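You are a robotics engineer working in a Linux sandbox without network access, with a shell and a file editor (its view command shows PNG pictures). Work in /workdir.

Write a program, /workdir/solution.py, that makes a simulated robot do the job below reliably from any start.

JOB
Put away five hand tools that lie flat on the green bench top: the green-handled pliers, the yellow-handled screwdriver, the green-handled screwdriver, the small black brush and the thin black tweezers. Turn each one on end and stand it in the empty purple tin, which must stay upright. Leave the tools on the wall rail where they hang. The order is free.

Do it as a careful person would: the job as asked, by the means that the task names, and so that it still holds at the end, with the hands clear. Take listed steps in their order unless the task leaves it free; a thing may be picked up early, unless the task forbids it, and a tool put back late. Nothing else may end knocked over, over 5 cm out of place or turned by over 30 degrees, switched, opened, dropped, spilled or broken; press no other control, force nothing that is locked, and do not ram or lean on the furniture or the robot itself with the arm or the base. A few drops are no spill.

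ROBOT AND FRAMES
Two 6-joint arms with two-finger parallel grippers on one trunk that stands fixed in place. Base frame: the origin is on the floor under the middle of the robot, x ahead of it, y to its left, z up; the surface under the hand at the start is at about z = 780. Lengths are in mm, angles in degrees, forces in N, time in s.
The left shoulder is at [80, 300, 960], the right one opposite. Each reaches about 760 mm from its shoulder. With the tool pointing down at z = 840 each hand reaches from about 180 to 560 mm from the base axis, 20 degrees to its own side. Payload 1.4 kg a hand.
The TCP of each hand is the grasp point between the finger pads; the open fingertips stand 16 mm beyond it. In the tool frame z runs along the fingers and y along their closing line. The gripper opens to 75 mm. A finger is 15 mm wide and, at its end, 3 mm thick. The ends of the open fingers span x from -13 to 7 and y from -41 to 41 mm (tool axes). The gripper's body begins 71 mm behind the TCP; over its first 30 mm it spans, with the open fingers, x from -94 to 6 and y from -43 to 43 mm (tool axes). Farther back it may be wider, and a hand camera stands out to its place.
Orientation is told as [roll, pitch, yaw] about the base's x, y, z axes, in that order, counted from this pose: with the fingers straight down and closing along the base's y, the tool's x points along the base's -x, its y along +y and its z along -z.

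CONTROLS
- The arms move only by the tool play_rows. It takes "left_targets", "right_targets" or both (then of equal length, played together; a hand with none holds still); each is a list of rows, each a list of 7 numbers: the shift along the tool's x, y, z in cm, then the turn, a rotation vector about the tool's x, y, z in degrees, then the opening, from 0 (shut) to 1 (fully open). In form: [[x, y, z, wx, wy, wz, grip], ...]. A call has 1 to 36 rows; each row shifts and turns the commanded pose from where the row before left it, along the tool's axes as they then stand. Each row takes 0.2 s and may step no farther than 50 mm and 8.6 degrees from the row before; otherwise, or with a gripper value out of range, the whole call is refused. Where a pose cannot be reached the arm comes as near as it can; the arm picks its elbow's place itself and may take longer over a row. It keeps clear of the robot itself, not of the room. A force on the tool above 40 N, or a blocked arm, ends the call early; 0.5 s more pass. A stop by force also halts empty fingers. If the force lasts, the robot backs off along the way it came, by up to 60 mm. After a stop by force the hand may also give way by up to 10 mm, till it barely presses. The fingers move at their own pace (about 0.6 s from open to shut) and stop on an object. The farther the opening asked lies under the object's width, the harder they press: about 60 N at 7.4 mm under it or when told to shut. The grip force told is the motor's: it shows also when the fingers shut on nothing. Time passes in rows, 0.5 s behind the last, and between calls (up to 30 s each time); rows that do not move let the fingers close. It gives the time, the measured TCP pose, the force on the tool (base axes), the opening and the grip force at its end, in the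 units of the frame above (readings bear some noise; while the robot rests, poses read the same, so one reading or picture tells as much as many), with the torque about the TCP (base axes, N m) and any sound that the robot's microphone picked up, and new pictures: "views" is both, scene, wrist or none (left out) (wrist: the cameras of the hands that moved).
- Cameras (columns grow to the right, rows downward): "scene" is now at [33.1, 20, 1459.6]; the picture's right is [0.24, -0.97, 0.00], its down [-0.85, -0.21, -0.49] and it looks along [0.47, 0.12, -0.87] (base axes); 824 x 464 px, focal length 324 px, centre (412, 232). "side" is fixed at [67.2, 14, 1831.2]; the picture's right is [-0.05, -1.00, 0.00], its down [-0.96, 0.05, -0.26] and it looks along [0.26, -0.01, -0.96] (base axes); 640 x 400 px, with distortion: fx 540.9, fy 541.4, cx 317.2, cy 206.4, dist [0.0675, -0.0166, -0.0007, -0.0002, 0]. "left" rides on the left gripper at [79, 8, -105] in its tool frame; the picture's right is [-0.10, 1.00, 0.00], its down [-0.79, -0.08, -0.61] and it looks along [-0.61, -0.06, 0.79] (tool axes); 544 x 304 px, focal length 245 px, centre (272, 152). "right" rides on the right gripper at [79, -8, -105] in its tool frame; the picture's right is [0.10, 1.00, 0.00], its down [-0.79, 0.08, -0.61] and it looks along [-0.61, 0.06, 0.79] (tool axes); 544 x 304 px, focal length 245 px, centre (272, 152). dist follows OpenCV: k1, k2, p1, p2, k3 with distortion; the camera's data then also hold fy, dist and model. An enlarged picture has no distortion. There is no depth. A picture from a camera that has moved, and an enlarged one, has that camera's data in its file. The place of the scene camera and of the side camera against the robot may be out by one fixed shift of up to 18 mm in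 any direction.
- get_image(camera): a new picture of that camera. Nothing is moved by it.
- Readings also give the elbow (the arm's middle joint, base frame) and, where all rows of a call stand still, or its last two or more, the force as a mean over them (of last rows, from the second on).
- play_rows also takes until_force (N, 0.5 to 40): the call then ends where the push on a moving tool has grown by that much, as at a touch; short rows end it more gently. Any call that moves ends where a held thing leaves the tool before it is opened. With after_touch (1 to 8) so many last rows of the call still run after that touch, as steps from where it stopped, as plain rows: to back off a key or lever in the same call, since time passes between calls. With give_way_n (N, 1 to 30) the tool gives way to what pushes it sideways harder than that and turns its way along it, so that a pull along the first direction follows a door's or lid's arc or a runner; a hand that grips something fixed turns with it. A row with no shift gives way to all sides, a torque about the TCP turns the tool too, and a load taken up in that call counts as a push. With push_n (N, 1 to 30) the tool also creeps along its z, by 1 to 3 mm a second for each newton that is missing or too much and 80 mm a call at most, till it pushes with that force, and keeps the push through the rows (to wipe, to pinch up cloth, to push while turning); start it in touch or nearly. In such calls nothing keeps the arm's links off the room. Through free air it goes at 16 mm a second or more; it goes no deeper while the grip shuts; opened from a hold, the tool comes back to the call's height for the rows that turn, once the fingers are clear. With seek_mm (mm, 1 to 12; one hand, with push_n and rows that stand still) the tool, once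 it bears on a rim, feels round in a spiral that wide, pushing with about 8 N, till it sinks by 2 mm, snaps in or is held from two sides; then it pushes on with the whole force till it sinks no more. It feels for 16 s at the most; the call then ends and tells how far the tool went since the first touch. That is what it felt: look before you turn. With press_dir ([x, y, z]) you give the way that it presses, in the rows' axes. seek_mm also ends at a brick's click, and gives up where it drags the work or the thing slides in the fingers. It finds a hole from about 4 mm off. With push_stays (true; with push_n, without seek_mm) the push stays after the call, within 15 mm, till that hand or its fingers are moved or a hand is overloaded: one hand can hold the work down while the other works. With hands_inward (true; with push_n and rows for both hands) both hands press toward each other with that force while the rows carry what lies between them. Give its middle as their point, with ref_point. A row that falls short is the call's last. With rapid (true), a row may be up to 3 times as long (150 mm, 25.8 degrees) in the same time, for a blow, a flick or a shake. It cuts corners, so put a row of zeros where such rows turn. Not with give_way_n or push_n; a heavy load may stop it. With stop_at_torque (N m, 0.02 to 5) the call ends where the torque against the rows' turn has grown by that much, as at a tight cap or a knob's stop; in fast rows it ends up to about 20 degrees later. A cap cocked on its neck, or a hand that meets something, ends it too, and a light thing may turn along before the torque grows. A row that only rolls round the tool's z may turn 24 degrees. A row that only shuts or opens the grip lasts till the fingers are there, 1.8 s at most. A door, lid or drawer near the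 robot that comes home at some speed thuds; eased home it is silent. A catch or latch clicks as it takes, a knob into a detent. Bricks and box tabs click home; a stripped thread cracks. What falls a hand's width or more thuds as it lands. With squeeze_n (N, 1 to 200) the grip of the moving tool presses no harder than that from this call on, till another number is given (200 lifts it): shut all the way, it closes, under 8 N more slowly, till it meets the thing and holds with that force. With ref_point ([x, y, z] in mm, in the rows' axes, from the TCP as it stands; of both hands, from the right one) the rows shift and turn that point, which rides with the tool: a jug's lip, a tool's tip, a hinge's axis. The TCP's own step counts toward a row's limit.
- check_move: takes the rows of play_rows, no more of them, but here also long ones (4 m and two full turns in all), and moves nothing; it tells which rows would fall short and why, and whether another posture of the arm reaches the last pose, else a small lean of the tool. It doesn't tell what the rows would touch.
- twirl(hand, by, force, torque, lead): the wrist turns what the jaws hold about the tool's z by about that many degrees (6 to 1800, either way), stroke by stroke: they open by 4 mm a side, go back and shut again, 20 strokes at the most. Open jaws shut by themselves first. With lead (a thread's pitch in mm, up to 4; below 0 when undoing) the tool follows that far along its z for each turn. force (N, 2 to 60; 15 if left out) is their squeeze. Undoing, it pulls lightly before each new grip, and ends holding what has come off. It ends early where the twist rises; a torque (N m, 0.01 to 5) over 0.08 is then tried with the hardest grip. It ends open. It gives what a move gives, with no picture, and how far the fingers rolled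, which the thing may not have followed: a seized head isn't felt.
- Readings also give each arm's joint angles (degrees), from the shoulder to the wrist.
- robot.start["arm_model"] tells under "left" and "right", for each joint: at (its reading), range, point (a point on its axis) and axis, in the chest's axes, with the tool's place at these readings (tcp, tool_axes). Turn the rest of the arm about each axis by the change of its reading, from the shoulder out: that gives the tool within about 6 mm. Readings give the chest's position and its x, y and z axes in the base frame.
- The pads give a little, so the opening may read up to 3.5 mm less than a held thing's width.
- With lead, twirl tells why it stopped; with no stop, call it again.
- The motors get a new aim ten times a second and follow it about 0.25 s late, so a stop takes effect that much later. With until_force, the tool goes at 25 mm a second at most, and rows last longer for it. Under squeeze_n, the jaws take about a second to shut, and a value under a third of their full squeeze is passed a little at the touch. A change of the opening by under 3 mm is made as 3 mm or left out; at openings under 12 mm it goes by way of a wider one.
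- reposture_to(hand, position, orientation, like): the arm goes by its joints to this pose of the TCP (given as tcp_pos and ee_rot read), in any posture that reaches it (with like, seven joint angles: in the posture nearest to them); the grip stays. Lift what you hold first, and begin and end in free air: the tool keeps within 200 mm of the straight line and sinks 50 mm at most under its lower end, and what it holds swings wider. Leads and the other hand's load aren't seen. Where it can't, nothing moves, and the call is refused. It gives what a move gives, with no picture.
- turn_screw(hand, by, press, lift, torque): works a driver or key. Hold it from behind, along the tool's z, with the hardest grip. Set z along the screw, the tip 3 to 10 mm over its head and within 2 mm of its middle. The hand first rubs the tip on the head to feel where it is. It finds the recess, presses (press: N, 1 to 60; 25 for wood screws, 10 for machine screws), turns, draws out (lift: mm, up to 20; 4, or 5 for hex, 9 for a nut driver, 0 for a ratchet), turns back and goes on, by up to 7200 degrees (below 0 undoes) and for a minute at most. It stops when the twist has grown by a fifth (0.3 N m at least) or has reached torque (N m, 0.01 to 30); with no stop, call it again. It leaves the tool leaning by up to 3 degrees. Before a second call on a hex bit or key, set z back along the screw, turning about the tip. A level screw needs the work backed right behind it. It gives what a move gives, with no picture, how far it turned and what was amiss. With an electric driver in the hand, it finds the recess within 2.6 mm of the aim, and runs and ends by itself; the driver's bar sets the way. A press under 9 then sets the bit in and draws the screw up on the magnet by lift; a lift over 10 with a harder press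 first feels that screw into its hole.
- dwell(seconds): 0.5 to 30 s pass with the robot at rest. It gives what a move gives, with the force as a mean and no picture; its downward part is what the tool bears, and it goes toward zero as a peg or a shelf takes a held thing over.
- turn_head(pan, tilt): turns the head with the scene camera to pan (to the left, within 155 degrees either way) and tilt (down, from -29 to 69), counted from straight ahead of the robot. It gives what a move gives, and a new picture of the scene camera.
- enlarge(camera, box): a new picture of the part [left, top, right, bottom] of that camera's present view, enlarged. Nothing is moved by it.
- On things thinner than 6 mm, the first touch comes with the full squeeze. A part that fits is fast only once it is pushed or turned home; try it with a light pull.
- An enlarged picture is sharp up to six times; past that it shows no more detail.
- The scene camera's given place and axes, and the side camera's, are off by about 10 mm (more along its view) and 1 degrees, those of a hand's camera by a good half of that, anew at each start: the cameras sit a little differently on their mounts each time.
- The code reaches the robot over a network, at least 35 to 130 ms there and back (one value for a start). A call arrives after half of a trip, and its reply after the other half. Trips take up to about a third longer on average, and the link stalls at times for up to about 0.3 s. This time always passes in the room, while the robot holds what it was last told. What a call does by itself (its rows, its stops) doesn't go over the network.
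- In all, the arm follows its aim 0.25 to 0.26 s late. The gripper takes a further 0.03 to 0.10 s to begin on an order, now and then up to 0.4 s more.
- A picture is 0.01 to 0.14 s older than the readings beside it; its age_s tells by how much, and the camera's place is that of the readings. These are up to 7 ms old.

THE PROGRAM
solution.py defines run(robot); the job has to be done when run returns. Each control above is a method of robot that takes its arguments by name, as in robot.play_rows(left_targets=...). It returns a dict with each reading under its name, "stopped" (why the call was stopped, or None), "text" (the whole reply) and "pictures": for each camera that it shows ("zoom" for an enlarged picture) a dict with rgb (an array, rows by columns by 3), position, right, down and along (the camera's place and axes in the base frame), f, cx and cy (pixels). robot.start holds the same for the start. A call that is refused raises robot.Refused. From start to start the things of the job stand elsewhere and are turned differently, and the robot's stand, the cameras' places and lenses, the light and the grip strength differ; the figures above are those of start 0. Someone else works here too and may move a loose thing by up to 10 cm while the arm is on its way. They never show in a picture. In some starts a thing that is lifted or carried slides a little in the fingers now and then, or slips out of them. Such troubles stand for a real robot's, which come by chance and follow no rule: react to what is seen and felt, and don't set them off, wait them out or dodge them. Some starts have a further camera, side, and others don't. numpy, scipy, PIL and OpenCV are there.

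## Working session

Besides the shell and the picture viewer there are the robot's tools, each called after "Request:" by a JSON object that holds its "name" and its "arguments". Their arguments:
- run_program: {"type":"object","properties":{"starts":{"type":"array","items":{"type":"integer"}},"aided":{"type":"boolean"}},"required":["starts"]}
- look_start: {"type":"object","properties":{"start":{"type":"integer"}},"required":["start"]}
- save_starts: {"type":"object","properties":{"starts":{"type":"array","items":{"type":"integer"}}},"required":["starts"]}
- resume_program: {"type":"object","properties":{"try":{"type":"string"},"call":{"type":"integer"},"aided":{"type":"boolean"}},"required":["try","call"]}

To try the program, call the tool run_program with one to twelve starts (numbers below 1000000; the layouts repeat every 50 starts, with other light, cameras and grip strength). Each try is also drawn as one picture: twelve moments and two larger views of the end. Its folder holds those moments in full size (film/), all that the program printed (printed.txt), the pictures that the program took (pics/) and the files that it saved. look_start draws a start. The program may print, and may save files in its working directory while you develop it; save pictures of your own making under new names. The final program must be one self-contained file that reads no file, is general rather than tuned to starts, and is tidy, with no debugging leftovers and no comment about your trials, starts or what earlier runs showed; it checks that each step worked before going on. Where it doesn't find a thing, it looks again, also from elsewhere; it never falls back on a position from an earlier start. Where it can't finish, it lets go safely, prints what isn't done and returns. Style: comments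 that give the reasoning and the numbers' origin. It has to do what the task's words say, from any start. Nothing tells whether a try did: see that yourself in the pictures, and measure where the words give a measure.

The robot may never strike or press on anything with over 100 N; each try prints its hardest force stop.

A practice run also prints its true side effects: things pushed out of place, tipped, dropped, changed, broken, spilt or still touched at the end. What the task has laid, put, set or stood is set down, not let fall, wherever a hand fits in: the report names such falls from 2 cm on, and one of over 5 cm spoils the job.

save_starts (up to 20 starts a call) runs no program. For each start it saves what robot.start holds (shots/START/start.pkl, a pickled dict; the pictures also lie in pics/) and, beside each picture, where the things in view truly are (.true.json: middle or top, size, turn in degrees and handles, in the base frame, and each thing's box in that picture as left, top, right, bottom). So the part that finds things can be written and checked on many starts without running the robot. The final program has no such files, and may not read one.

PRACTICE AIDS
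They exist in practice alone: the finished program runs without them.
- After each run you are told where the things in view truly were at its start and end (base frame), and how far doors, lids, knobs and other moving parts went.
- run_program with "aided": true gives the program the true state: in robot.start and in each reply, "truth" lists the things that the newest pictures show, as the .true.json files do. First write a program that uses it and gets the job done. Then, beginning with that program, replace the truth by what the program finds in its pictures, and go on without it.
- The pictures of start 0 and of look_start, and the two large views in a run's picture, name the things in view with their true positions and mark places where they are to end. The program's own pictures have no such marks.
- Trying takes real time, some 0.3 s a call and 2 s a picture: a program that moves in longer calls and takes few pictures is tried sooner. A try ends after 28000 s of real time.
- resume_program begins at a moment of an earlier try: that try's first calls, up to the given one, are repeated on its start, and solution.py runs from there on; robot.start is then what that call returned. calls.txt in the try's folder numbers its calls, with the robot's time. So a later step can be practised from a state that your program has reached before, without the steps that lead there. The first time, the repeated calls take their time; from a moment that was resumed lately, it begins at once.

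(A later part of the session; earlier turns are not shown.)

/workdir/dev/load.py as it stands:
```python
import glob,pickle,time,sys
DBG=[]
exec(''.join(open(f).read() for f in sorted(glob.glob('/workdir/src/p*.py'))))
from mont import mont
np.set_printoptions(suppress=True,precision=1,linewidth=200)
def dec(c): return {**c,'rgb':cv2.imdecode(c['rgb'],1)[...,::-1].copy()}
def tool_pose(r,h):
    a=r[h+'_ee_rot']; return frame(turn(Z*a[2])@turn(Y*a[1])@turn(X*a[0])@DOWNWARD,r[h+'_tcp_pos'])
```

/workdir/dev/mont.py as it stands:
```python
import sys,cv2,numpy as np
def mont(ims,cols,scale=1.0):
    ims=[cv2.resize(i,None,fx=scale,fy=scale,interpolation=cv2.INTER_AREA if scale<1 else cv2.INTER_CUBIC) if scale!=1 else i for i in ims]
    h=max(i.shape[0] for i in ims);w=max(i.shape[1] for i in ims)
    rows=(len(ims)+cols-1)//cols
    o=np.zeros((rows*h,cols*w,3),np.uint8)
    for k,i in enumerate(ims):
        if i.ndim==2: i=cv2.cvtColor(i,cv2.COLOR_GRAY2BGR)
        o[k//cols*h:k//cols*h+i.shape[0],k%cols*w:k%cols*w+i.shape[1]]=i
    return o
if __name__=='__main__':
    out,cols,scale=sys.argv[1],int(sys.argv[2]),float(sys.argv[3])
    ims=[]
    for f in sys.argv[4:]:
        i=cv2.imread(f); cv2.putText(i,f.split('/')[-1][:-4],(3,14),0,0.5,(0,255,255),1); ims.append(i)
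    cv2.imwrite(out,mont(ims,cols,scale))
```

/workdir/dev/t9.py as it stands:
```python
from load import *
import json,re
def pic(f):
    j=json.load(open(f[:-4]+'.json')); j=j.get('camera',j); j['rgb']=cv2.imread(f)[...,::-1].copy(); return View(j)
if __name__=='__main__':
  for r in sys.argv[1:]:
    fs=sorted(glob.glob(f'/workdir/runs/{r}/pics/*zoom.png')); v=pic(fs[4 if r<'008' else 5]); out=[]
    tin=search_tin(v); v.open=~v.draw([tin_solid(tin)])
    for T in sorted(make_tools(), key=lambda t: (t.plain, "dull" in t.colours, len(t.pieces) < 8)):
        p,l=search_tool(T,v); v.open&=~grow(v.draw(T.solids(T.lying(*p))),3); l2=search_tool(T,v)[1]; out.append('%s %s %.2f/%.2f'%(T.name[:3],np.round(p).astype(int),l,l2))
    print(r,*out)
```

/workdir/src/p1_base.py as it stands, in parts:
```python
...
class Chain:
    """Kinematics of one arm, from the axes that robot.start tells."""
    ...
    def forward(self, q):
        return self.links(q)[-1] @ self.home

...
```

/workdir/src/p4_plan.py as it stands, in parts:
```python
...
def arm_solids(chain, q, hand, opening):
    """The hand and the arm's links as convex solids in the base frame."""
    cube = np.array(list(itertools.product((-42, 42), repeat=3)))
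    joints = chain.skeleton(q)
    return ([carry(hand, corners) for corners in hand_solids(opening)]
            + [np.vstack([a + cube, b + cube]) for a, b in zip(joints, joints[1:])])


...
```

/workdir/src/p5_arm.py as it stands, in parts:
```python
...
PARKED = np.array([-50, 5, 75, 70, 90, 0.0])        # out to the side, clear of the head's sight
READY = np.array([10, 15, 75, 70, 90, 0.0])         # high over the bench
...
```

```bash
cd /workdir && grep -h -E "search twe|PUT twe|take \('twe|sight|no match" runs/024_start{26,76,126,70}/log.txt | grep -E "twe|no match" | cut -c1-150; head -c 700 runs/024_start76/calls.txt; cd dev; python3 - <<'EOF'
from t9 import *
start=pickle.load(open('/workdir/shots/26/start.pkl','rb')); ch=Chain(start,'left')
for t in np.linspace(0,1,5):
    q=READY*(1-t)+PARKED*t; P=np.vstack(arm_solids(ch,q,ch.forward(q),75)); print(q,ch.forward(q)[:3,3],'lowest',P[:,2].min().round(),'nearest',np.linalg.norm(P-(478,658,817),axis=1).min().round())
for f in sorted(glob.glob('/workdir/shots/*/pics/*.true.json')):
    for t in json.load(open(f))['things']:
        if 'screw' in t['name'] and 'chassis' in t['name']: print(f[15:],t['centre'],{k:v for k,v in t.items() if k not in('name','centre','box','size','yaw','tilt','foot_top_z')})
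EOF
cd ..; python3 dev/mont.py v/a.png 3 1 runs/024_start{26,76,70}/d*peer.jpg
```

```text
   80 c39   search tweezers [ 622.2 -114.    26.1] 0.63 None
  155 c78   search tweezers [ 466.9 -476.8  150.2] 0.58 None
  155 c78 PUT tweezers None
  155 c78   search tweezers [ 466.9 -476.8  150.2] 0.58 None
  155 c78   search tweezers [ 737.  -357.2  165.2] 0.62 None
  155 c78   search tweezers [331.9 237.7 477.6] 0.38 None
  155 c78   search tweezers [530.8 271.  265.8] 0.82 None
  155 c78   search tweezers [ 196.9 -198.   124.7] 0.31 None
  155 c78   search tweezers [ 517.4 -125.    31.1] 0.39 None
  155 c78   search tweezers [ 629.9 -106.5  389.2] 0.70 None
  155 c78   search tweezers [ 726.  -252.7  180.8] 0.33 None
  155 c78   search tweezers [ 638.  -114.8  199.3] 0.50 None
  155 c78   search tweezers [ 643.6 -182.2  379.8] 0.58 None
  155 c78   search tweezers [530.6 271.9 265.2] 0.83 None
  155 c78   search tweezers [ 632.6 -105.6  214.7] 0.56 None
  155 c78   search tweezers [528.3 225.9  87. ] 0.52 None
  181 c82   search tweezers [531.4 272.  266. ] 0.79 (np.int64(532), np.int64(272))
  186 c85   search tweezers [531.6 272.  266.2] 0.83 (np.int64(532), np.int64(272))
  191 c88   search tweezers [530.7 272.  265.7] 0.82 (np.int64(532), np.int64(272))
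  199 c90  take ('tweezers', 'left', 107, -1, 20, 10, 0)
  254 c125   search tweezers [ 448.3 -336.1  194. ] 0.74 None
  388 c208   no match right
  437 c242   search tweezers [ 317.3 -325.8  263.2] 0.08 None
   78 c38   no match left
   78 c38   no match left
   78 c39   search tweezers [ 616.7 -119.4   26.2] 0.61 None
  153 c80   search tweezers [ 447.8 -335.8  194.3] 0.56 None
  153 c80 PUT tweezers None
  153 c80   search tweezers [ 447.8 -335.8  194.3] 0.56 None
  153 c80   search tweezers [ 732.4 -354.7  154.4] 0.75 None
  153 c80   search tweezers [645.1  35.4 133.9] 0.43 None
  153 c80   search tweezers [529.9 271.  265.9] 0.81 None
  153 c80   search tweezers [756.7  95.6  93.9] 0.37 None
  153 c80   search tweezers [ 499.4 -141.2   43.7] 0.34 None
  153 c80   search tweezers [ 631.8 -106.6  209. ] 0.71 None
  153 c80   search tweezers [ 542.4 -136.4  286.5] 0.38 None
  153 c80   search tweezers [513.  -29.1 162.6] 0.46 None
  153 c80   search tweezers [ 655.8 -179.5  384. ] 0.49 None
  153 c80   search tweezers [527.7 272.1 266.5] 0.74 None
  153 c80   search tweezers [ 659.2 -129.3  163. ] 0.49 None
  153 c80   search tweezers [706.4  35.5 190.5] 0.40 None
  179 c84   search tweezers [531.4 272.  265.5] 0.82 (np.int64(528), np.int64(272))
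  184 c87   search tweezers [531.5 270.  266.3] 0.82 (np.int64(528), np.int64(272))
  192 c90   search tweezers [530.9 270.2 265.4] 0.81 (np.int64(528), np.int64(272))
  200 c92  take ('tweezers', 'left', 107, -1, 20, 0, 0)
  257 c128   search tweezers [ 592.3 -134.1   27. ] 0.54 None
  440 c241   search tweezers [ 329.3 -394.6  127.6] 0.09 None
   79 c38   no match left
   79 c38   no match left
   79 c39   search tweezers [633.1 -69.1 157.8] 0.58 None
  159 c81   search tweezers [ 448.3 -334.1  194.9] 0.68 None
  159 c81 PUT tweezers None
  159 c81   search tweezers [ 448.3 -334.1  194.9] 0.68 None
  159 c81   search tweezers [687.  321.6  14.3] 0.52 None
  159 c81   search tweezers [353.8 183.6 354.8] 0.49 None
  159 c81   search tweezers [532.  272.  265.5] 0.79 None
  159 c81   search tweezers [ 197.4 -144.   268.8] 0.65 None
  159 c81   search tweezers [ 554.4 -102.1  216.2] 0.23 None
  159 c81   search tweezers [ 635.2 -105.4  388.4] 0.73 None
  159 c81   search tweezers [ 722.3 -229.6  388.3] 0.57 None
  159 c81   search tweezers [ 353.8 -122.    86.3] 0.79 None
  159 c81   search tweezers [ 647.9 -183.8   21.5] 0.54 None
  159 c81   search tweezers [530.7 273.1 266.6] 0.72 None
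  159 c81   search tweezers [ 659.7 -130.4  162. ] 0.47 None
  159 c81   search tweezers [733.  194.  211.9] 0.52 None
  186 c86   search tweezers [533.3 272.1 265.6] 0.81 (np.int64(532), np.int64(272))
  191 c89   search tweezers [531.6 272.9 267. ] 0.80 (np.int64(532), np.int64(272))
  196 c92   search tweezers [532.7 273.1 265.2] 0.81 (np.int64(532), np.int64(272))
  205 c94  take ('tweezers', 'left', 107, -1, 20, 0, 0)
  265 c132   search tweezers [ 475.8 -330.3  191. ] 0.64 None
  444 c245   search tweezers [ 326.  -323.3  264.8] 0.10 None
   76 c39   search tweezers [612.  -31.3 332.3] 0.52 None
  149 c81   search tweezers [629.5 -94.1  26.4] 0.60 None
  149 c81 PUT tweezers None
  149 c81   search tweezers [629.5 -94.1  26.4] 0.60 None
  149 c81   search tweezers [612.5  21.  447.4] 0.59 None
  149 c81   search tweezers [567.4 249.  453. ] 0.99 None
  149 c81   search tweezers [567.4 251.1 454.3] 0.94 None
  149 c81   search tweezers [629.2  44.5 245.8] 0.44 None
  149 c81   search tweezers [624.3  30.9 243.1] 0.61 None
  149 c81   search tweezers [643.7 -44.7 340.5] 0.47 None
  149 c81   search tweezers [ 762.  -362.3  359.5] 0.76 None
  149 c81   search tweezers [642.4 -86.3 217.4] 0.53 None
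  149 c81   search tweezers [ 483.  -285.7  210.5] 0.56 None
  149 c81   search tweezers [565.5 254.1 453.3] 0.97 None
  149 c81   search tweezers [633.9  33.7 231.9] 0.47 None
  149 c81   search tweezers [565.5 250.   92.9] 1.00 None
  174 c85   search tweezers [568.1 248.  277.4] 0.69 (np.int64(564), np.int64(248))
  184 c88   search tweezers [567.8 252.   93.2] 0.98 (np.int64(564), np.int64(248))
  194 c91   search tweezers [566.4 250.   92.8] 0.98 (np.int64(564), np.int64(248))
  202 c93  take ('tweezers', 'left', 13, 1, 0, -10, 0)
  257 c132   search tweezers [557.  364.3 268.1] 0.49 None
  474 c271   search tweezers [ 292.  -364.8  178.8] 0.09 None
1 1.0 s reposture_to
2 3.6 s play_rows
3 4.6 s reposture_to
4 7.2 s play_rows
5 8.6 s turn_head
6 8.7 s enlarge
7 8.8 s enlarge
8 8.9 s enlarge
9 9.0 s enlarge
10 9.1 s enlarge
11 11.9 s play_rows
12 13.3 s play_rows
13 13.4 s get_image
14 16.8 s play_rows
15 16.9 s get_image
16 23.7 s play_rows
17 23.8 s get_image
18 27.0 s play_rows
19 27.1 s get_image
20 30.9 s play_rows
21 30.9 s get_image
22 38.0 s play_rows
23 38.0 s get_image
24 43.3 s play_rows
25 46.2 s play_rows
26 47.6 s play_rows
27 47.6 s get_image
28 51.0 s play_rows
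29 51.1 s get_image
30 58.0 s play_rows
31 58.0 s get_image
32 61.2 s play_rows
33 61.3 s get_image
34 65.1 s play_rows
35 65.2 s get_image
36 72.2 s play_rows
37 [10. 15. 75. 70. 90.  0.] [ 428.5  235.1 1034.2] lowest 918.0 nearest 434.0
[-5.  12.5 75.  70.  90.   0. ] [ 429.2  332.4 1049.6] lowest 918.0 nearest 361.0
[-20.  10.  75.  70.  90.   0.] [ 404.3  425.3 1064.8] lowest 918.0 nearest 313.0
[-35.    7.5  75.   70.   90.    0. ] [ 356.2  507.4 1079.8] lowest 918.0 nearest 306.0
[-50.   5.  75.  70.  90.   0.] [ 288.9  572.7 1094.6] lowest 918.0 nearest 322.0
```

View /workdir/v/a.png

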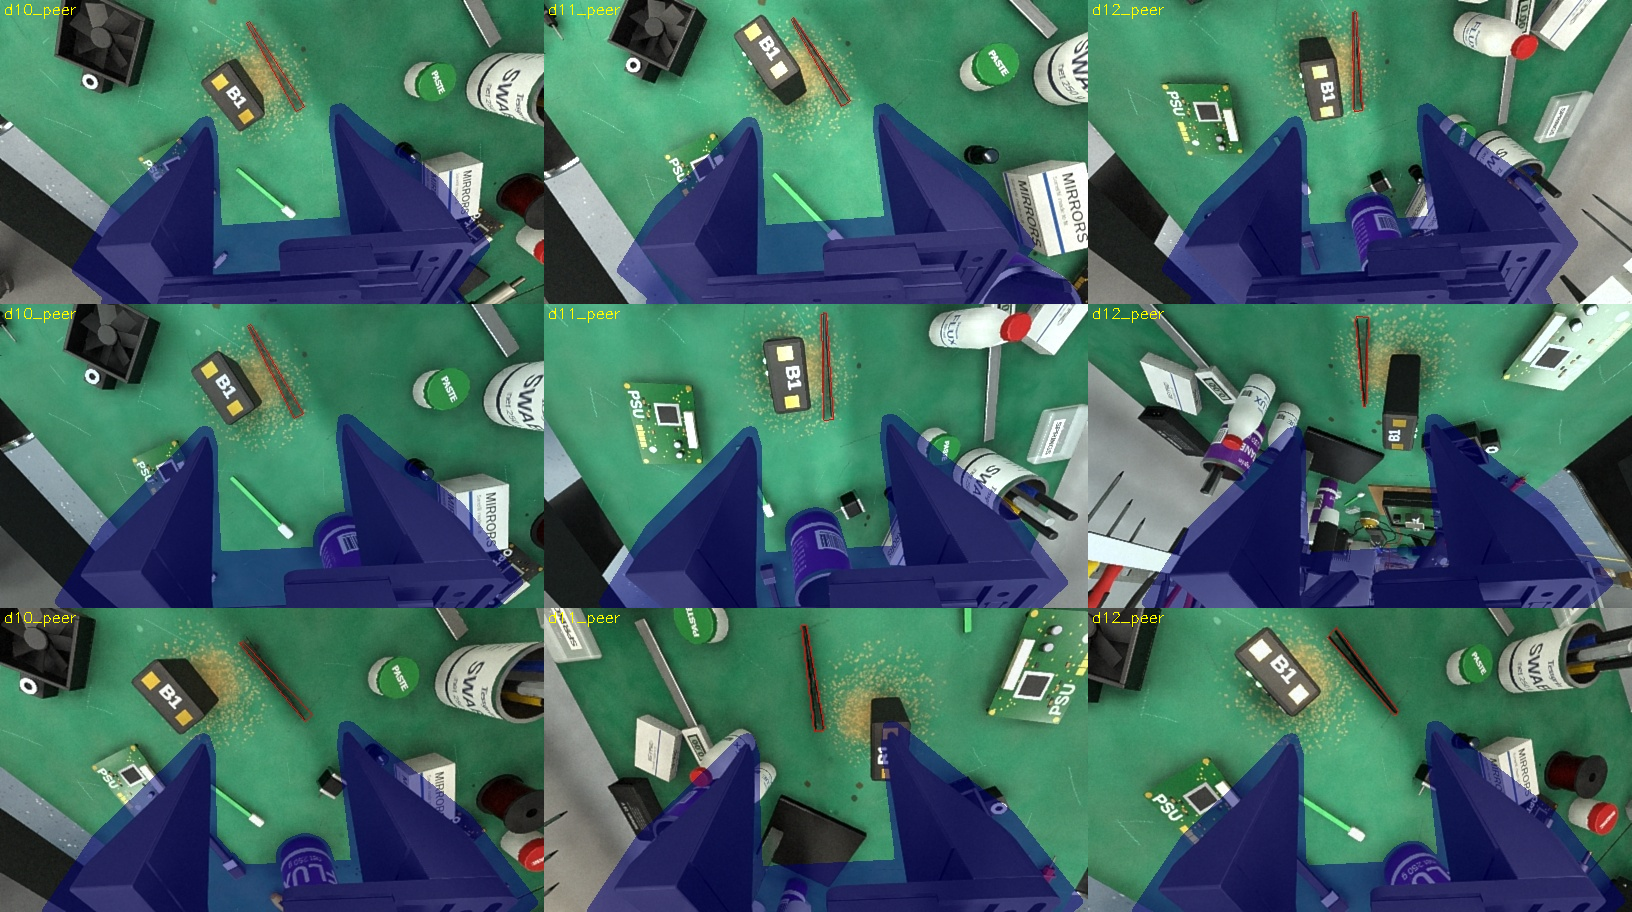

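```bash
cd /workdir; ls; wc -l src/*.py; cat build.sh; cat src/p6*.py
```

```text
__pycache__
build.sh
dev
final_021.py
pics
runs
shots
solution.py
src
src_007
src_013
src_016
src_020
start0
v
  266 src/p1_base.py
  224 src/p2_calib.py
  254 src/p3_things.py
  337 src/p4_plan.py
  190 src/p5_arm.py
  412 src/p6_job.py
 1683 total
#!/bin/sh
# ./build.sh        -> solution.py with development hooks ; ./build.sh final -> without
cd /workdir; if [ "$1" = final ]; then cat src/p*.py > solution.py; else cat src/p*.py dev/debug.py $1 > solution.py; fi
python3 -m py_compile solution.py && python3 -m pyflakes solution.py 2>/dev/null; wc -l solution.py


# ---------------------------------------------------------------- the job

ATTEMPTS = 7
SURE = 0.7      # likeness from which a tool counts as found; hose, seam and boards stay under it


def box(xs, ys, zs=(BENCH,)):
    return np.array(list(itertools.product(xs, ys, zs)), float)


def tin_solid(tin, wider=0, higher=0):
    return np.vstack([circle(tin, TIN_RADIUS + wider, height) for height in (BENCH, RIM + higher)])


class Job:
    def __init__(self, robot):
        self.robot, self.calibration = robot, Calibration(robot.start)
        readings = dict(robot.start)
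        self.arms = {side: Arm(robot, readings, self.calibration, side) for side in ("left", "right")}
        self.tools, self.stood, self.failures, self.hand_views = make_tools(), [], [], []
        self.head = self.first = self.overview = None       # the head's whole view; the bench at first and now
        self.clutter = self.height = self.front = self.tin = self.planner = None

    # ------------------------------------------------------------ looking

    def look(self, points):
        """An enlarged picture from the head that holds the points."""
        pixels = np.clip(self.head.project(points), 0, self.head.shape[::-1])
        corners = [int(value) for value in (*pixels.min(axis=0), *pixels.max(axis=0))]
        view = View(self.robot.enlarge(camera="scene", box=corners)["pictures"]["zoom"])
        view.pose = self.calibration.head(view.read)
        return view

    def look_over(self):
        """Always the same part of the picture, so that pixels can be compared."""
        self.overview = self.look(box((200, 800), (-420, 420)))

    def look_past(self, arm, points):
        view = self.look(points)
        hidden = view.draw(arm_solids(arm.chain, arm.q, arm.pose, round(arm.width)))
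        view.open = ~grow(hidden, round(view.lens[0, 0] / 120))
        return view

    def sweep(self, arm):
        """Pictures of the bench from an arm's survey postures, with their joint readings."""
        shots = []
        arm.travel([READY])
        for posture in SURVEY:
            arm.travel([posture])
            shots.append((arm.q, arm.picture()))
        arm.travel([READY, PARKED])
        return shots

    def survey(self):
        """Calibrates both arms and maps what stands on the bench."""
        for arm in self.arms.values():
            arm.begin()
            arm.travel([PARKED])
        self.head = View(self.robot.turn_head(pan=0, tilt=58)["pictures"]["scene"])
        tiles = [self.look(box(xs, ys)) for xs in ((170, 460), (440, 800)) for ys in ((-20, SIDE), (-SIDE, 20))]
        self.look_over()
        self.first = self.overview
        shots = {side: self.sweep(arm) for side, arm in self.arms.items()}
        self.calibration.learn_all(tiles, shots)
        for side in shots:
            for q, view in shots[side]:
                view.pose = self.calibration.camera(side, q)
                self.hand_views.append(view)
        self.height = heights([(view, view.bare & view.open) for view in tiles + self.hand_views])
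        self.first.pose = self.calibration.head(self.first.read)
        self.front = NEAR + np.argmax(self.first.plan(self.first.bare)[:, 200:-200].mean(axis=1) > 0.5)

    def find_tin(self):
        self.tin = search_tin(self.overview)
        if self.tin is None:
            for arm in self.arms.values():
                found = [tin for tin in (search_tin(view) for _, view in self.sweep(arm)) if tin is not None]
                if len(found) > 1:
                    self.tin = np.median(found, axis=0)
                    return
            raise Trouble("no upright purple tin is to be seen")

    def find_tools(self):
        """Updates the places of all tools, also of those that should be in the tin by now.

        The plainest tools go first and are then masked: the brush's handle would pass for the tweezers."""
        view = self.overview
        view.open = ~view.draw([tin_solid(self.tin, 20 * bool(self.stood), 45 * bool(self.stood))])
        if self.clutter is not None:
            view.open &= ~self.clutter
        for tool in sorted(self.tools, key=lambda t: (t.plain, "dull" in t.colours, len(t.pieces) < 8)):
            place, likeness = (None, 0) if tool.place is None else settle_tool(tool, view, tool.place)
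            if likeness < SURE + 0.1 and (tool not in self.stood[:-1] or len(self.stood) == len(self.tools)):
                place, likeness = search_tool(tool, view)
            tool.place = place if likeness > SURE + 0.07 * tool.plain else None     # any shadow is a black line
            if tool.place is not None:
                view.open &= ~grow(view.draw(tool.resting()), 3)
                if tool in self.stood:
                    self.stood.remove(tool)
        if self.clutter is None and all(tool.place is not None or tool in self.stood for tool in self.tools):
            # Whatever else lies there is never a tool later on.
            self.clutter = (view.colours["shaded"] | ~view.colours["bench"]) & view.open

    def search_free(self, tool, view, spot=None):
        """Searches a picture, leaving out the tin and the tools whose places are known."""
        view = copy.copy(view)
        known = [solid for other in self.tools for solid in other.resting()]
        view.open = view.open & ~grow(view.draw(known + [tin_solid(self.tin)]), 3)
        return search_tool(tool, view, spot)

    def hiding_places(self, tool):
        """Where to look for a tool: the survey's best guesses, then the largest stretches hidden from the head."""
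        weight = blur(self.overview.plan(self.overview.bare, BENCH, CELL) < 0.5, 7)
        for view in (self.overview, *self.hand_views):
            place, likeness = self.search_free(tool, view)
            if likeness > SURE - 0.15:
                np.maximum.at(weight, cells([place]), 1 + likeness)
        # A hand gets down to the bench up to 640 mm from its shoulder.
        x, y, _ = self.calibration.chains["left"].points[0]
        weight[(np.hypot(CELL_X - x, np.abs(CELL_Y) - y) > 640) | (np.abs(CELL_Y) > SIDE - 60)] = 0
        weight[CELL_X < self.front + 30] = 0
        spots = []
        while weight.max() > 0.1 and len(spots) < 12:
            spots.append((CELL_X.flat[weight.argmax()], CELL_Y.flat[weight.argmax()]))
            weight[np.hypot(CELL_X - spots[-1][0], CELL_Y - spots[-1][1]) < 90] = 0
        return spots

    def peer(self, tool, spot):
        """The likeliest places of a tool in hand pictures of a spot, which also trim the map there."""
        arm, found = self.arms["left" if spot[1] > 0 else "right"], []
        try:
            arm.travel([READY])
            for hand in self.planner.viewpoints(arm.side, spot):
                self.go(arm, arm.joints(hand))
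                arm.rest()
                view = arm.picture()
                if self.calibration.learn(arm.side, arm.q, view, rough=False):
                    view.pose = self.calibration.camera(arm.side, arm.q)
                    self.height = np.minimum(self.height, heights([(view, view.bare & view.open)]))
                found.append(self.search_free(tool, view, spot))
        finally:
            self.park(arm)
        return found

    def find_from_hands(self, tool):
        """The head cannot see behind tall things.  One picture may take a hose for the tool, so two must agree."""
        self.map_room(tool)
        for spot in self.hiding_places(tool):
            found = []
            for _ in range(2):
                found = sorted(found + self.peer(tool, spot), key=lambda f: -f[1])
                for (a, one), (b, other) in itertools.combinations(found, 2):
                    if (one + other) / 2 > SURE and np.hypot(*(a - b)[:2]) < 12:
                        tool.place = a
                        return
                if not found or found[0][1] < SURE - 0.1:
                    break
                spot = found[0][0][:2]
        raise Trouble(f"the {tool.name} cannot be found")

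    def map_room(self, tool):
        """Plans with the bench as it is now, less the tool that is to be taken."""
        view = self.overview
        target = grow(view.draw(tool.resting()), 4)
        self.height[np.hypot(CELL_X - self.tin[0], CELL_Y - self.tin[1]) < TIN_RADIUS + 10] = 0
        # What has come to a new place is known from the head alone, so it counts as tall as it could be.
        new = grow(grow(self.first.bare & ~view.bare & ~view.draw([tin_solid(self.tin, 25, 50)]), -2), 8)
        height = np.where(view.plan(new, BENCH, CELL) > 0.5, np.inf, self.height)
        height = np.minimum(height, heights([(view, view.bare)]))
        height[view.plan(target, BENCH, CELL) > 0.1] = 0
        # Shafts, tweezers and the swab's green stick are too thin for the pictures to give their height.
        np.maximum.at(height, cells(sticks(view, view.colours["green"] & ~target)), 8)
        for other in self.tools:
            if other is not tool and other.place is not None:
                np.maximum.at(height, cells(carry(other.lying(*other.place), other.spine)), other.axis_height + 4)
        clear = grow(view.plan(view.bare | target, BENCH, CELL) > 0.5, -3)
        room = Room(height, clear, self.front, self.tin, bool(self.stood))
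        self.planner = Planner(self.calibration, room, self.failures)

    # ------------------------------------------------------------ taking up and laying down

    def go(self, arm, q, grip=None):
        load = () if grip is None else carry(grip.held, grip.tool.spine)
        arm.travel(self.planner.route(arm.side, arm.q, q, round(arm.width), load), pace=1 if grip is None else 0.7)
        if grip is not None and not arm.holds:
            raise Trouble(f"the {grip.tool.name} slipped from the fingers")

    def park(self, arm):
        if np.abs(arm.q - PARKED).max() > 10:
            self.go(arm, READY)
            arm.follow([PARKED], opening=75)

    def go_upright(self, arm, hand, levels):
        """Straight up or down, through heights above a pose."""
        arm.travel([arm.joints(self.planner.raised(arm.side, hand, level)) for level in levels], pace=0.4)

    def sight(self, arm, tool, low):
        """Corrects the tool's place from the hand camera, whose errors are the fingers' own.

        A low hand sees too little bench to calibrate by, and its shadow would lengthen the tweezers."""
        arm.rest()
        view = arm.picture()
        if not low and self.calibration.learn(arm.side, arm.q, view, rough=False):
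            view.pose = self.calibration.camera(arm.side, arm.q)
        place, likeness = settle_tool(tool, view, tool.place, reach=3 if low else 6, near=True, firm=low)
        moved = np.hypot(*(place - tool.place)[:2]) > 25 or abs(place[2] - tool.place[2]) > 15
        if likeness < SURE - 0.2 or moved:
            raise Trouble(f"the {tool.name} is not where it was")
        tool.place = place

    def take(self, grip):
        arm, tool = self.arms[grip.side], grip.tool
        arm.travel([READY])
        self.go(arm, arm.joints(self.planner.raised(arm.side, grip.landing(tool.place), HOVER)))
        self.sight(arm, tool, low=False)
        arm.set_opening(grip.opening)
        self.go_upright(arm, grip.landing(tool.place), (HOVER - 10, 40, 22))
        self.sight(arm, tool, low=True)
        hand = grip.landing(tool.place)
        arm.settle(self.planner.raised(arm.side, hand, 18))
        if arm.land(self.planner.raised(arm.side, hand, 0), on_bench=hand[0, 3] > self.front + 10) > 9:
            raise Trouble("the fingers did not get down to the bench")
        arm.pinch(grip.width)
        if not arm.holds or abs(arm.width - grip.width) > 6:
            raise Trouble(f"the fingers closed to {arm.width:.0f} mm on the {tool.name}")
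        self.go_upright(arm, hand, (15, 30, 50, HOVER))

    def lay_down(self, grip, place):
        arm, hand = self.arms[grip.side], grip.hand(place)
        self.go(arm, arm.joints(self.planner.raised(arm.side, hand, HOVER)), grip)
        self.go_upright(arm, hand, (50, 35))
        # The fingers stay just off the bench, for a leaning finger goes down as it opens.
        low = shifted(hand, (2 + 8 * grip.lean) * Z)
        if arm.creep(self.planner.raised(arm.side, hand, 20)) > 6 or arm.creep(low) > 10:
            raise Trouble(f"the {grip.tool.name} does not get down to the bench")
        arm.set_opening(grip.width + 12)
        grip.tool.place = np.array(place, float)
        self.go_upright(arm, hand, (15, 30, 50, HOVER))

    # ------------------------------------------------------------ standing a tool in the tin

    def examine(self, arm, grip):
        """Measures how the tool hangs in the fingers; it may have swung or slid on the way."""
        arm.rest()
        tool, hand = grip.tool.squeezed, arm.pose
        ends = carry(hand @ grip.held, [0 * X, tool.length * X])
        view = self.look_past(arm, np.vstack([end + box((-50, 50), (-50, 50), (0,)) for end in ends]))
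        far = Outline(tool, view, hand @ grip.held, 90, before=self.overview)
        # The hand camera tells a skew from a slide, which the head cannot; but black is lost against the room.
        near = Outline(tool, arm.picture(), hand @ grip.held, 40) if {"green", "yellow"} & set(tool.colours) else None
        pad = frame(origin=PAD)

        def held(x):
            """x: the hand's own error; the tool's swing between the pads, its skew, and its slides."""
            return pad @ nudge((0, x[6], x[7], 0, x[3], x[4])) @ np.linalg.inv(pad) @ grip.held @ frame(origin=x[5] * X)

        def score(x):
            seen = far.score(shifted(hand @ held(x), x[:3])) + (near.score(hand @ held(x)) if near else 0)
            return seen - 8 * np.sum((x / (3, 3, 3, 15, 4, 8, 1, 3)) ** 2)

        one = np.eye(8)
        starts = [swing * one[3] + slide * one[5] for swing in range(-44, 45, 2) for slide in (-14, 0, 14)]
        steps = [*(one * (3, 3, 3, 2, 2, 4, 1, 2))]
        steps += [3 * one[shift] + angle * one[spin] for shift in (0, 1) for spin in (3, 4) for angle in (-1.4, 1.4)]
        x, _ = climb(score, max(starts, key=score), steps, 3)
        pose = shifted(hand @ held(x), x[:3])
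        agree, disagree = far.tally(pose)
        if agree < max(100, disagree):
            raise Trouble(f"the {tool.name} is not seen in the hand")
        grip.held = np.linalg.inv(hand) @ pose

    def check_tin(self, arm):
        """Someone may have moved the tin; tells whether it is where the plan has it."""
        view = self.look_past(arm, tin_solid(self.tin, 110))
        tin = search_tin(view)
        if tin is None:
            if view.sample(view.open, circle(self.tin, TIN_RADIUS, RIM)).mean() < 0.6:
                return True         # the arm is in the way, and it was seen a moment ago
            raise Trouble("the tin is not to be seen")
        moved = np.linalg.norm(tin - self.tin)
        self.tin = self.planner.room.tin = tin
        return moved < 8

    def lower(self, arm, grip, azimuth, lane):
        """Lowers the tool till it meets something; gives how far its foot then is above where it should get."""
        bottom = max(FLOOR + 2, self.planner.deepest(grip, azimuth, lane))
        mouth = self.planner.in_tin(grip, azimuth, lane, RIM + 12)
        arm.travel(arm.line(mouth), pace=0.4)
        arm.settle(mouth)
        for height in np.linspace(RIM + 12, bottom, 7)[1:]:
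            short = arm.creep(self.planner.in_tin(grip, azimuth, lane, height))
            if short > 6:
                break
        return height + short - bottom

    def stand(self, grip):
        arm, tool = self.arms[grip.side], grip.tool
        self.go(arm, arm.joints(self.planner.showing(grip, self.planner.approach(grip)[1], self.overview)), grip)
        self.examine(arm, grip)
        self.check_tin(arm)
        for _ in range(3):
            cost, azimuth = self.planner.approach(grip)
            if cost == np.inf:
                raise Trouble(f"the {tool.name} hangs so that it cannot be put in")
            self.go(arm, arm.joints(self.planner.in_tin(grip, azimuth, tool.lane, RIM + 65)), grip)
            if self.check_tin(arm):
                break
        else:
            raise Trouble("the tin keeps moving")
        # The room left beside the tool sets how far to the sides other lanes may be tried.
        aside = (TIN_BORE - tool.corners[:, 1].max()) / 3 + 4
        for shift in ((0, 0), (4, aside), (4, -aside), (12, 0)):
            lane = np.add(tool.lane, shift)
            if self.lower(arm, grip, azimuth, lane) < 14:
                break
            arm.travel(arm.line(self.planner.in_tin(grip, azimuth, lane, RIM + 25)), pace=0.4)
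        else:
            raise Trouble(f"the {tool.name} does not go down to the tin's floor")
        arm.set_opening(grip.width + 16)
        self.stood.append(tool)
        tool.place, self.planner.room.stocked = None, True
        back = shifted(arm.pose, -50 * arm.pose[:3, 2] + 15 * Z)
        arm.travel(arm.line(back), pace=0.3)
        arm.travel(arm.line(shifted(back, 60 * Z)), pace=0.6)

    # ------------------------------------------------------------ the whole

    def let_go(self, grip, choice):
        """After a mishap: gets the hand free and high, and puts down what it may still hold."""
        arm, tool = self.arms[grip.side], grip.tool
        foot = carry(arm.pose, grip.foot)
        over_tin = np.linalg.norm(foot[:2] - self.tin) < TIN_RADIUS + 10 and foot[2] < arm.pose[2, 3] - 60
        if arm.opening == 0 and arm.pose[2, 3] < BENCH + 30:
            arm.set_opening(grip.opening)
        elif arm.opening == 0 and over_tin and not arm.holds and tool not in self.stood:
            self.stood.append(tool)     # it slipped out over the tin; the next look tells if it lies outside
        rise = max(BENCH + 90 - arm.pose[2, 3], (RIM + 50 - foot[2]) * over_tin)
        if rise > 5:
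            arm.follow(arm.line(self.planner.raised(arm.side, arm.pose, rise)), pace=0.4)
        if arm.holds:
            places = self.planner.free_places(tool)[choice::4] + [tool.place]       # at worst, where it lay
            costs = [self.planner.landing_cost(arm.side, grip.hand(place), grip.width + 12) + rank / 50
                     for rank, place in enumerate(places)]
            if min(costs, default=np.inf) == np.inf:
                raise Trouble(f"there is no room to lay the {tool.name} down")
            self.lay_down(grip, places[np.argmin(costs)])

    def withdraw(self, grip):
        """Brings the hand back to its side, empty."""
        arm = self.arms[grip.side]
        for attempt in range(4):
            try:
                self.let_go(grip, attempt)
                self.park(arm)
                return
            except Trouble as trouble:
                print(f"Backing off: {trouble}.")
        raise Stuck(f"the {arm.side} arm cannot be brought back")

    def put_away(self, tool):
        """One attempt: stands the tool in the tin, or else brings it to where that can be done."""
        if tool.place is None:
            self.find_from_hands(tool)
        self.map_room(tool)
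        cost, grip = self.planner.standing_grip(tool, tool.place, tool.rolls)
        goal = None
        if cost > 5:
            fetch = self.planner.fetch(tool)
            if fetch[0] + 3 < cost:
                _, grip, goal = fetch
        if grip is None:
            raise Trouble(f"there is no room to get at the {tool.name}")
        try:
            self.take(grip)
            if goal is None:
                self.stand(grip)
            else:
                self.lay_down(grip, goal)
        except (Trouble, self.robot.Refused):
            self.failures.append(grip)
            raise
        finally:
            self.withdraw(grip)

    def work(self):
        self.survey()
        attempts = dict.fromkeys(self.tools, 0)
        for _ in range(ATTEMPTS * len(self.tools) + 1):
            self.look_over()
            self.find_tin()
            self.find_tools()
            waiting = [tool for tool in self.tools if tool not in self.stood and attempts[tool] < ATTEMPTS]
            if not waiting:
                return
            attempts[waiting[0]] += 1
            try:
                self.put_away(waiting[0])
            except (Trouble, self.robot.Refused) as trouble:
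                print(f"Looking again: {trouble}.")


def run(robot):
    job = Job(robot)
    try:
        job.work()
    except (Trouble, Stuck, robot.Refused) as trouble:
        print(f"Stopped: {trouble}.")
    for tool in job.tools:
        if tool not in job.stood:
            print(f"Not done: {tool.name} not in the tin.")
```

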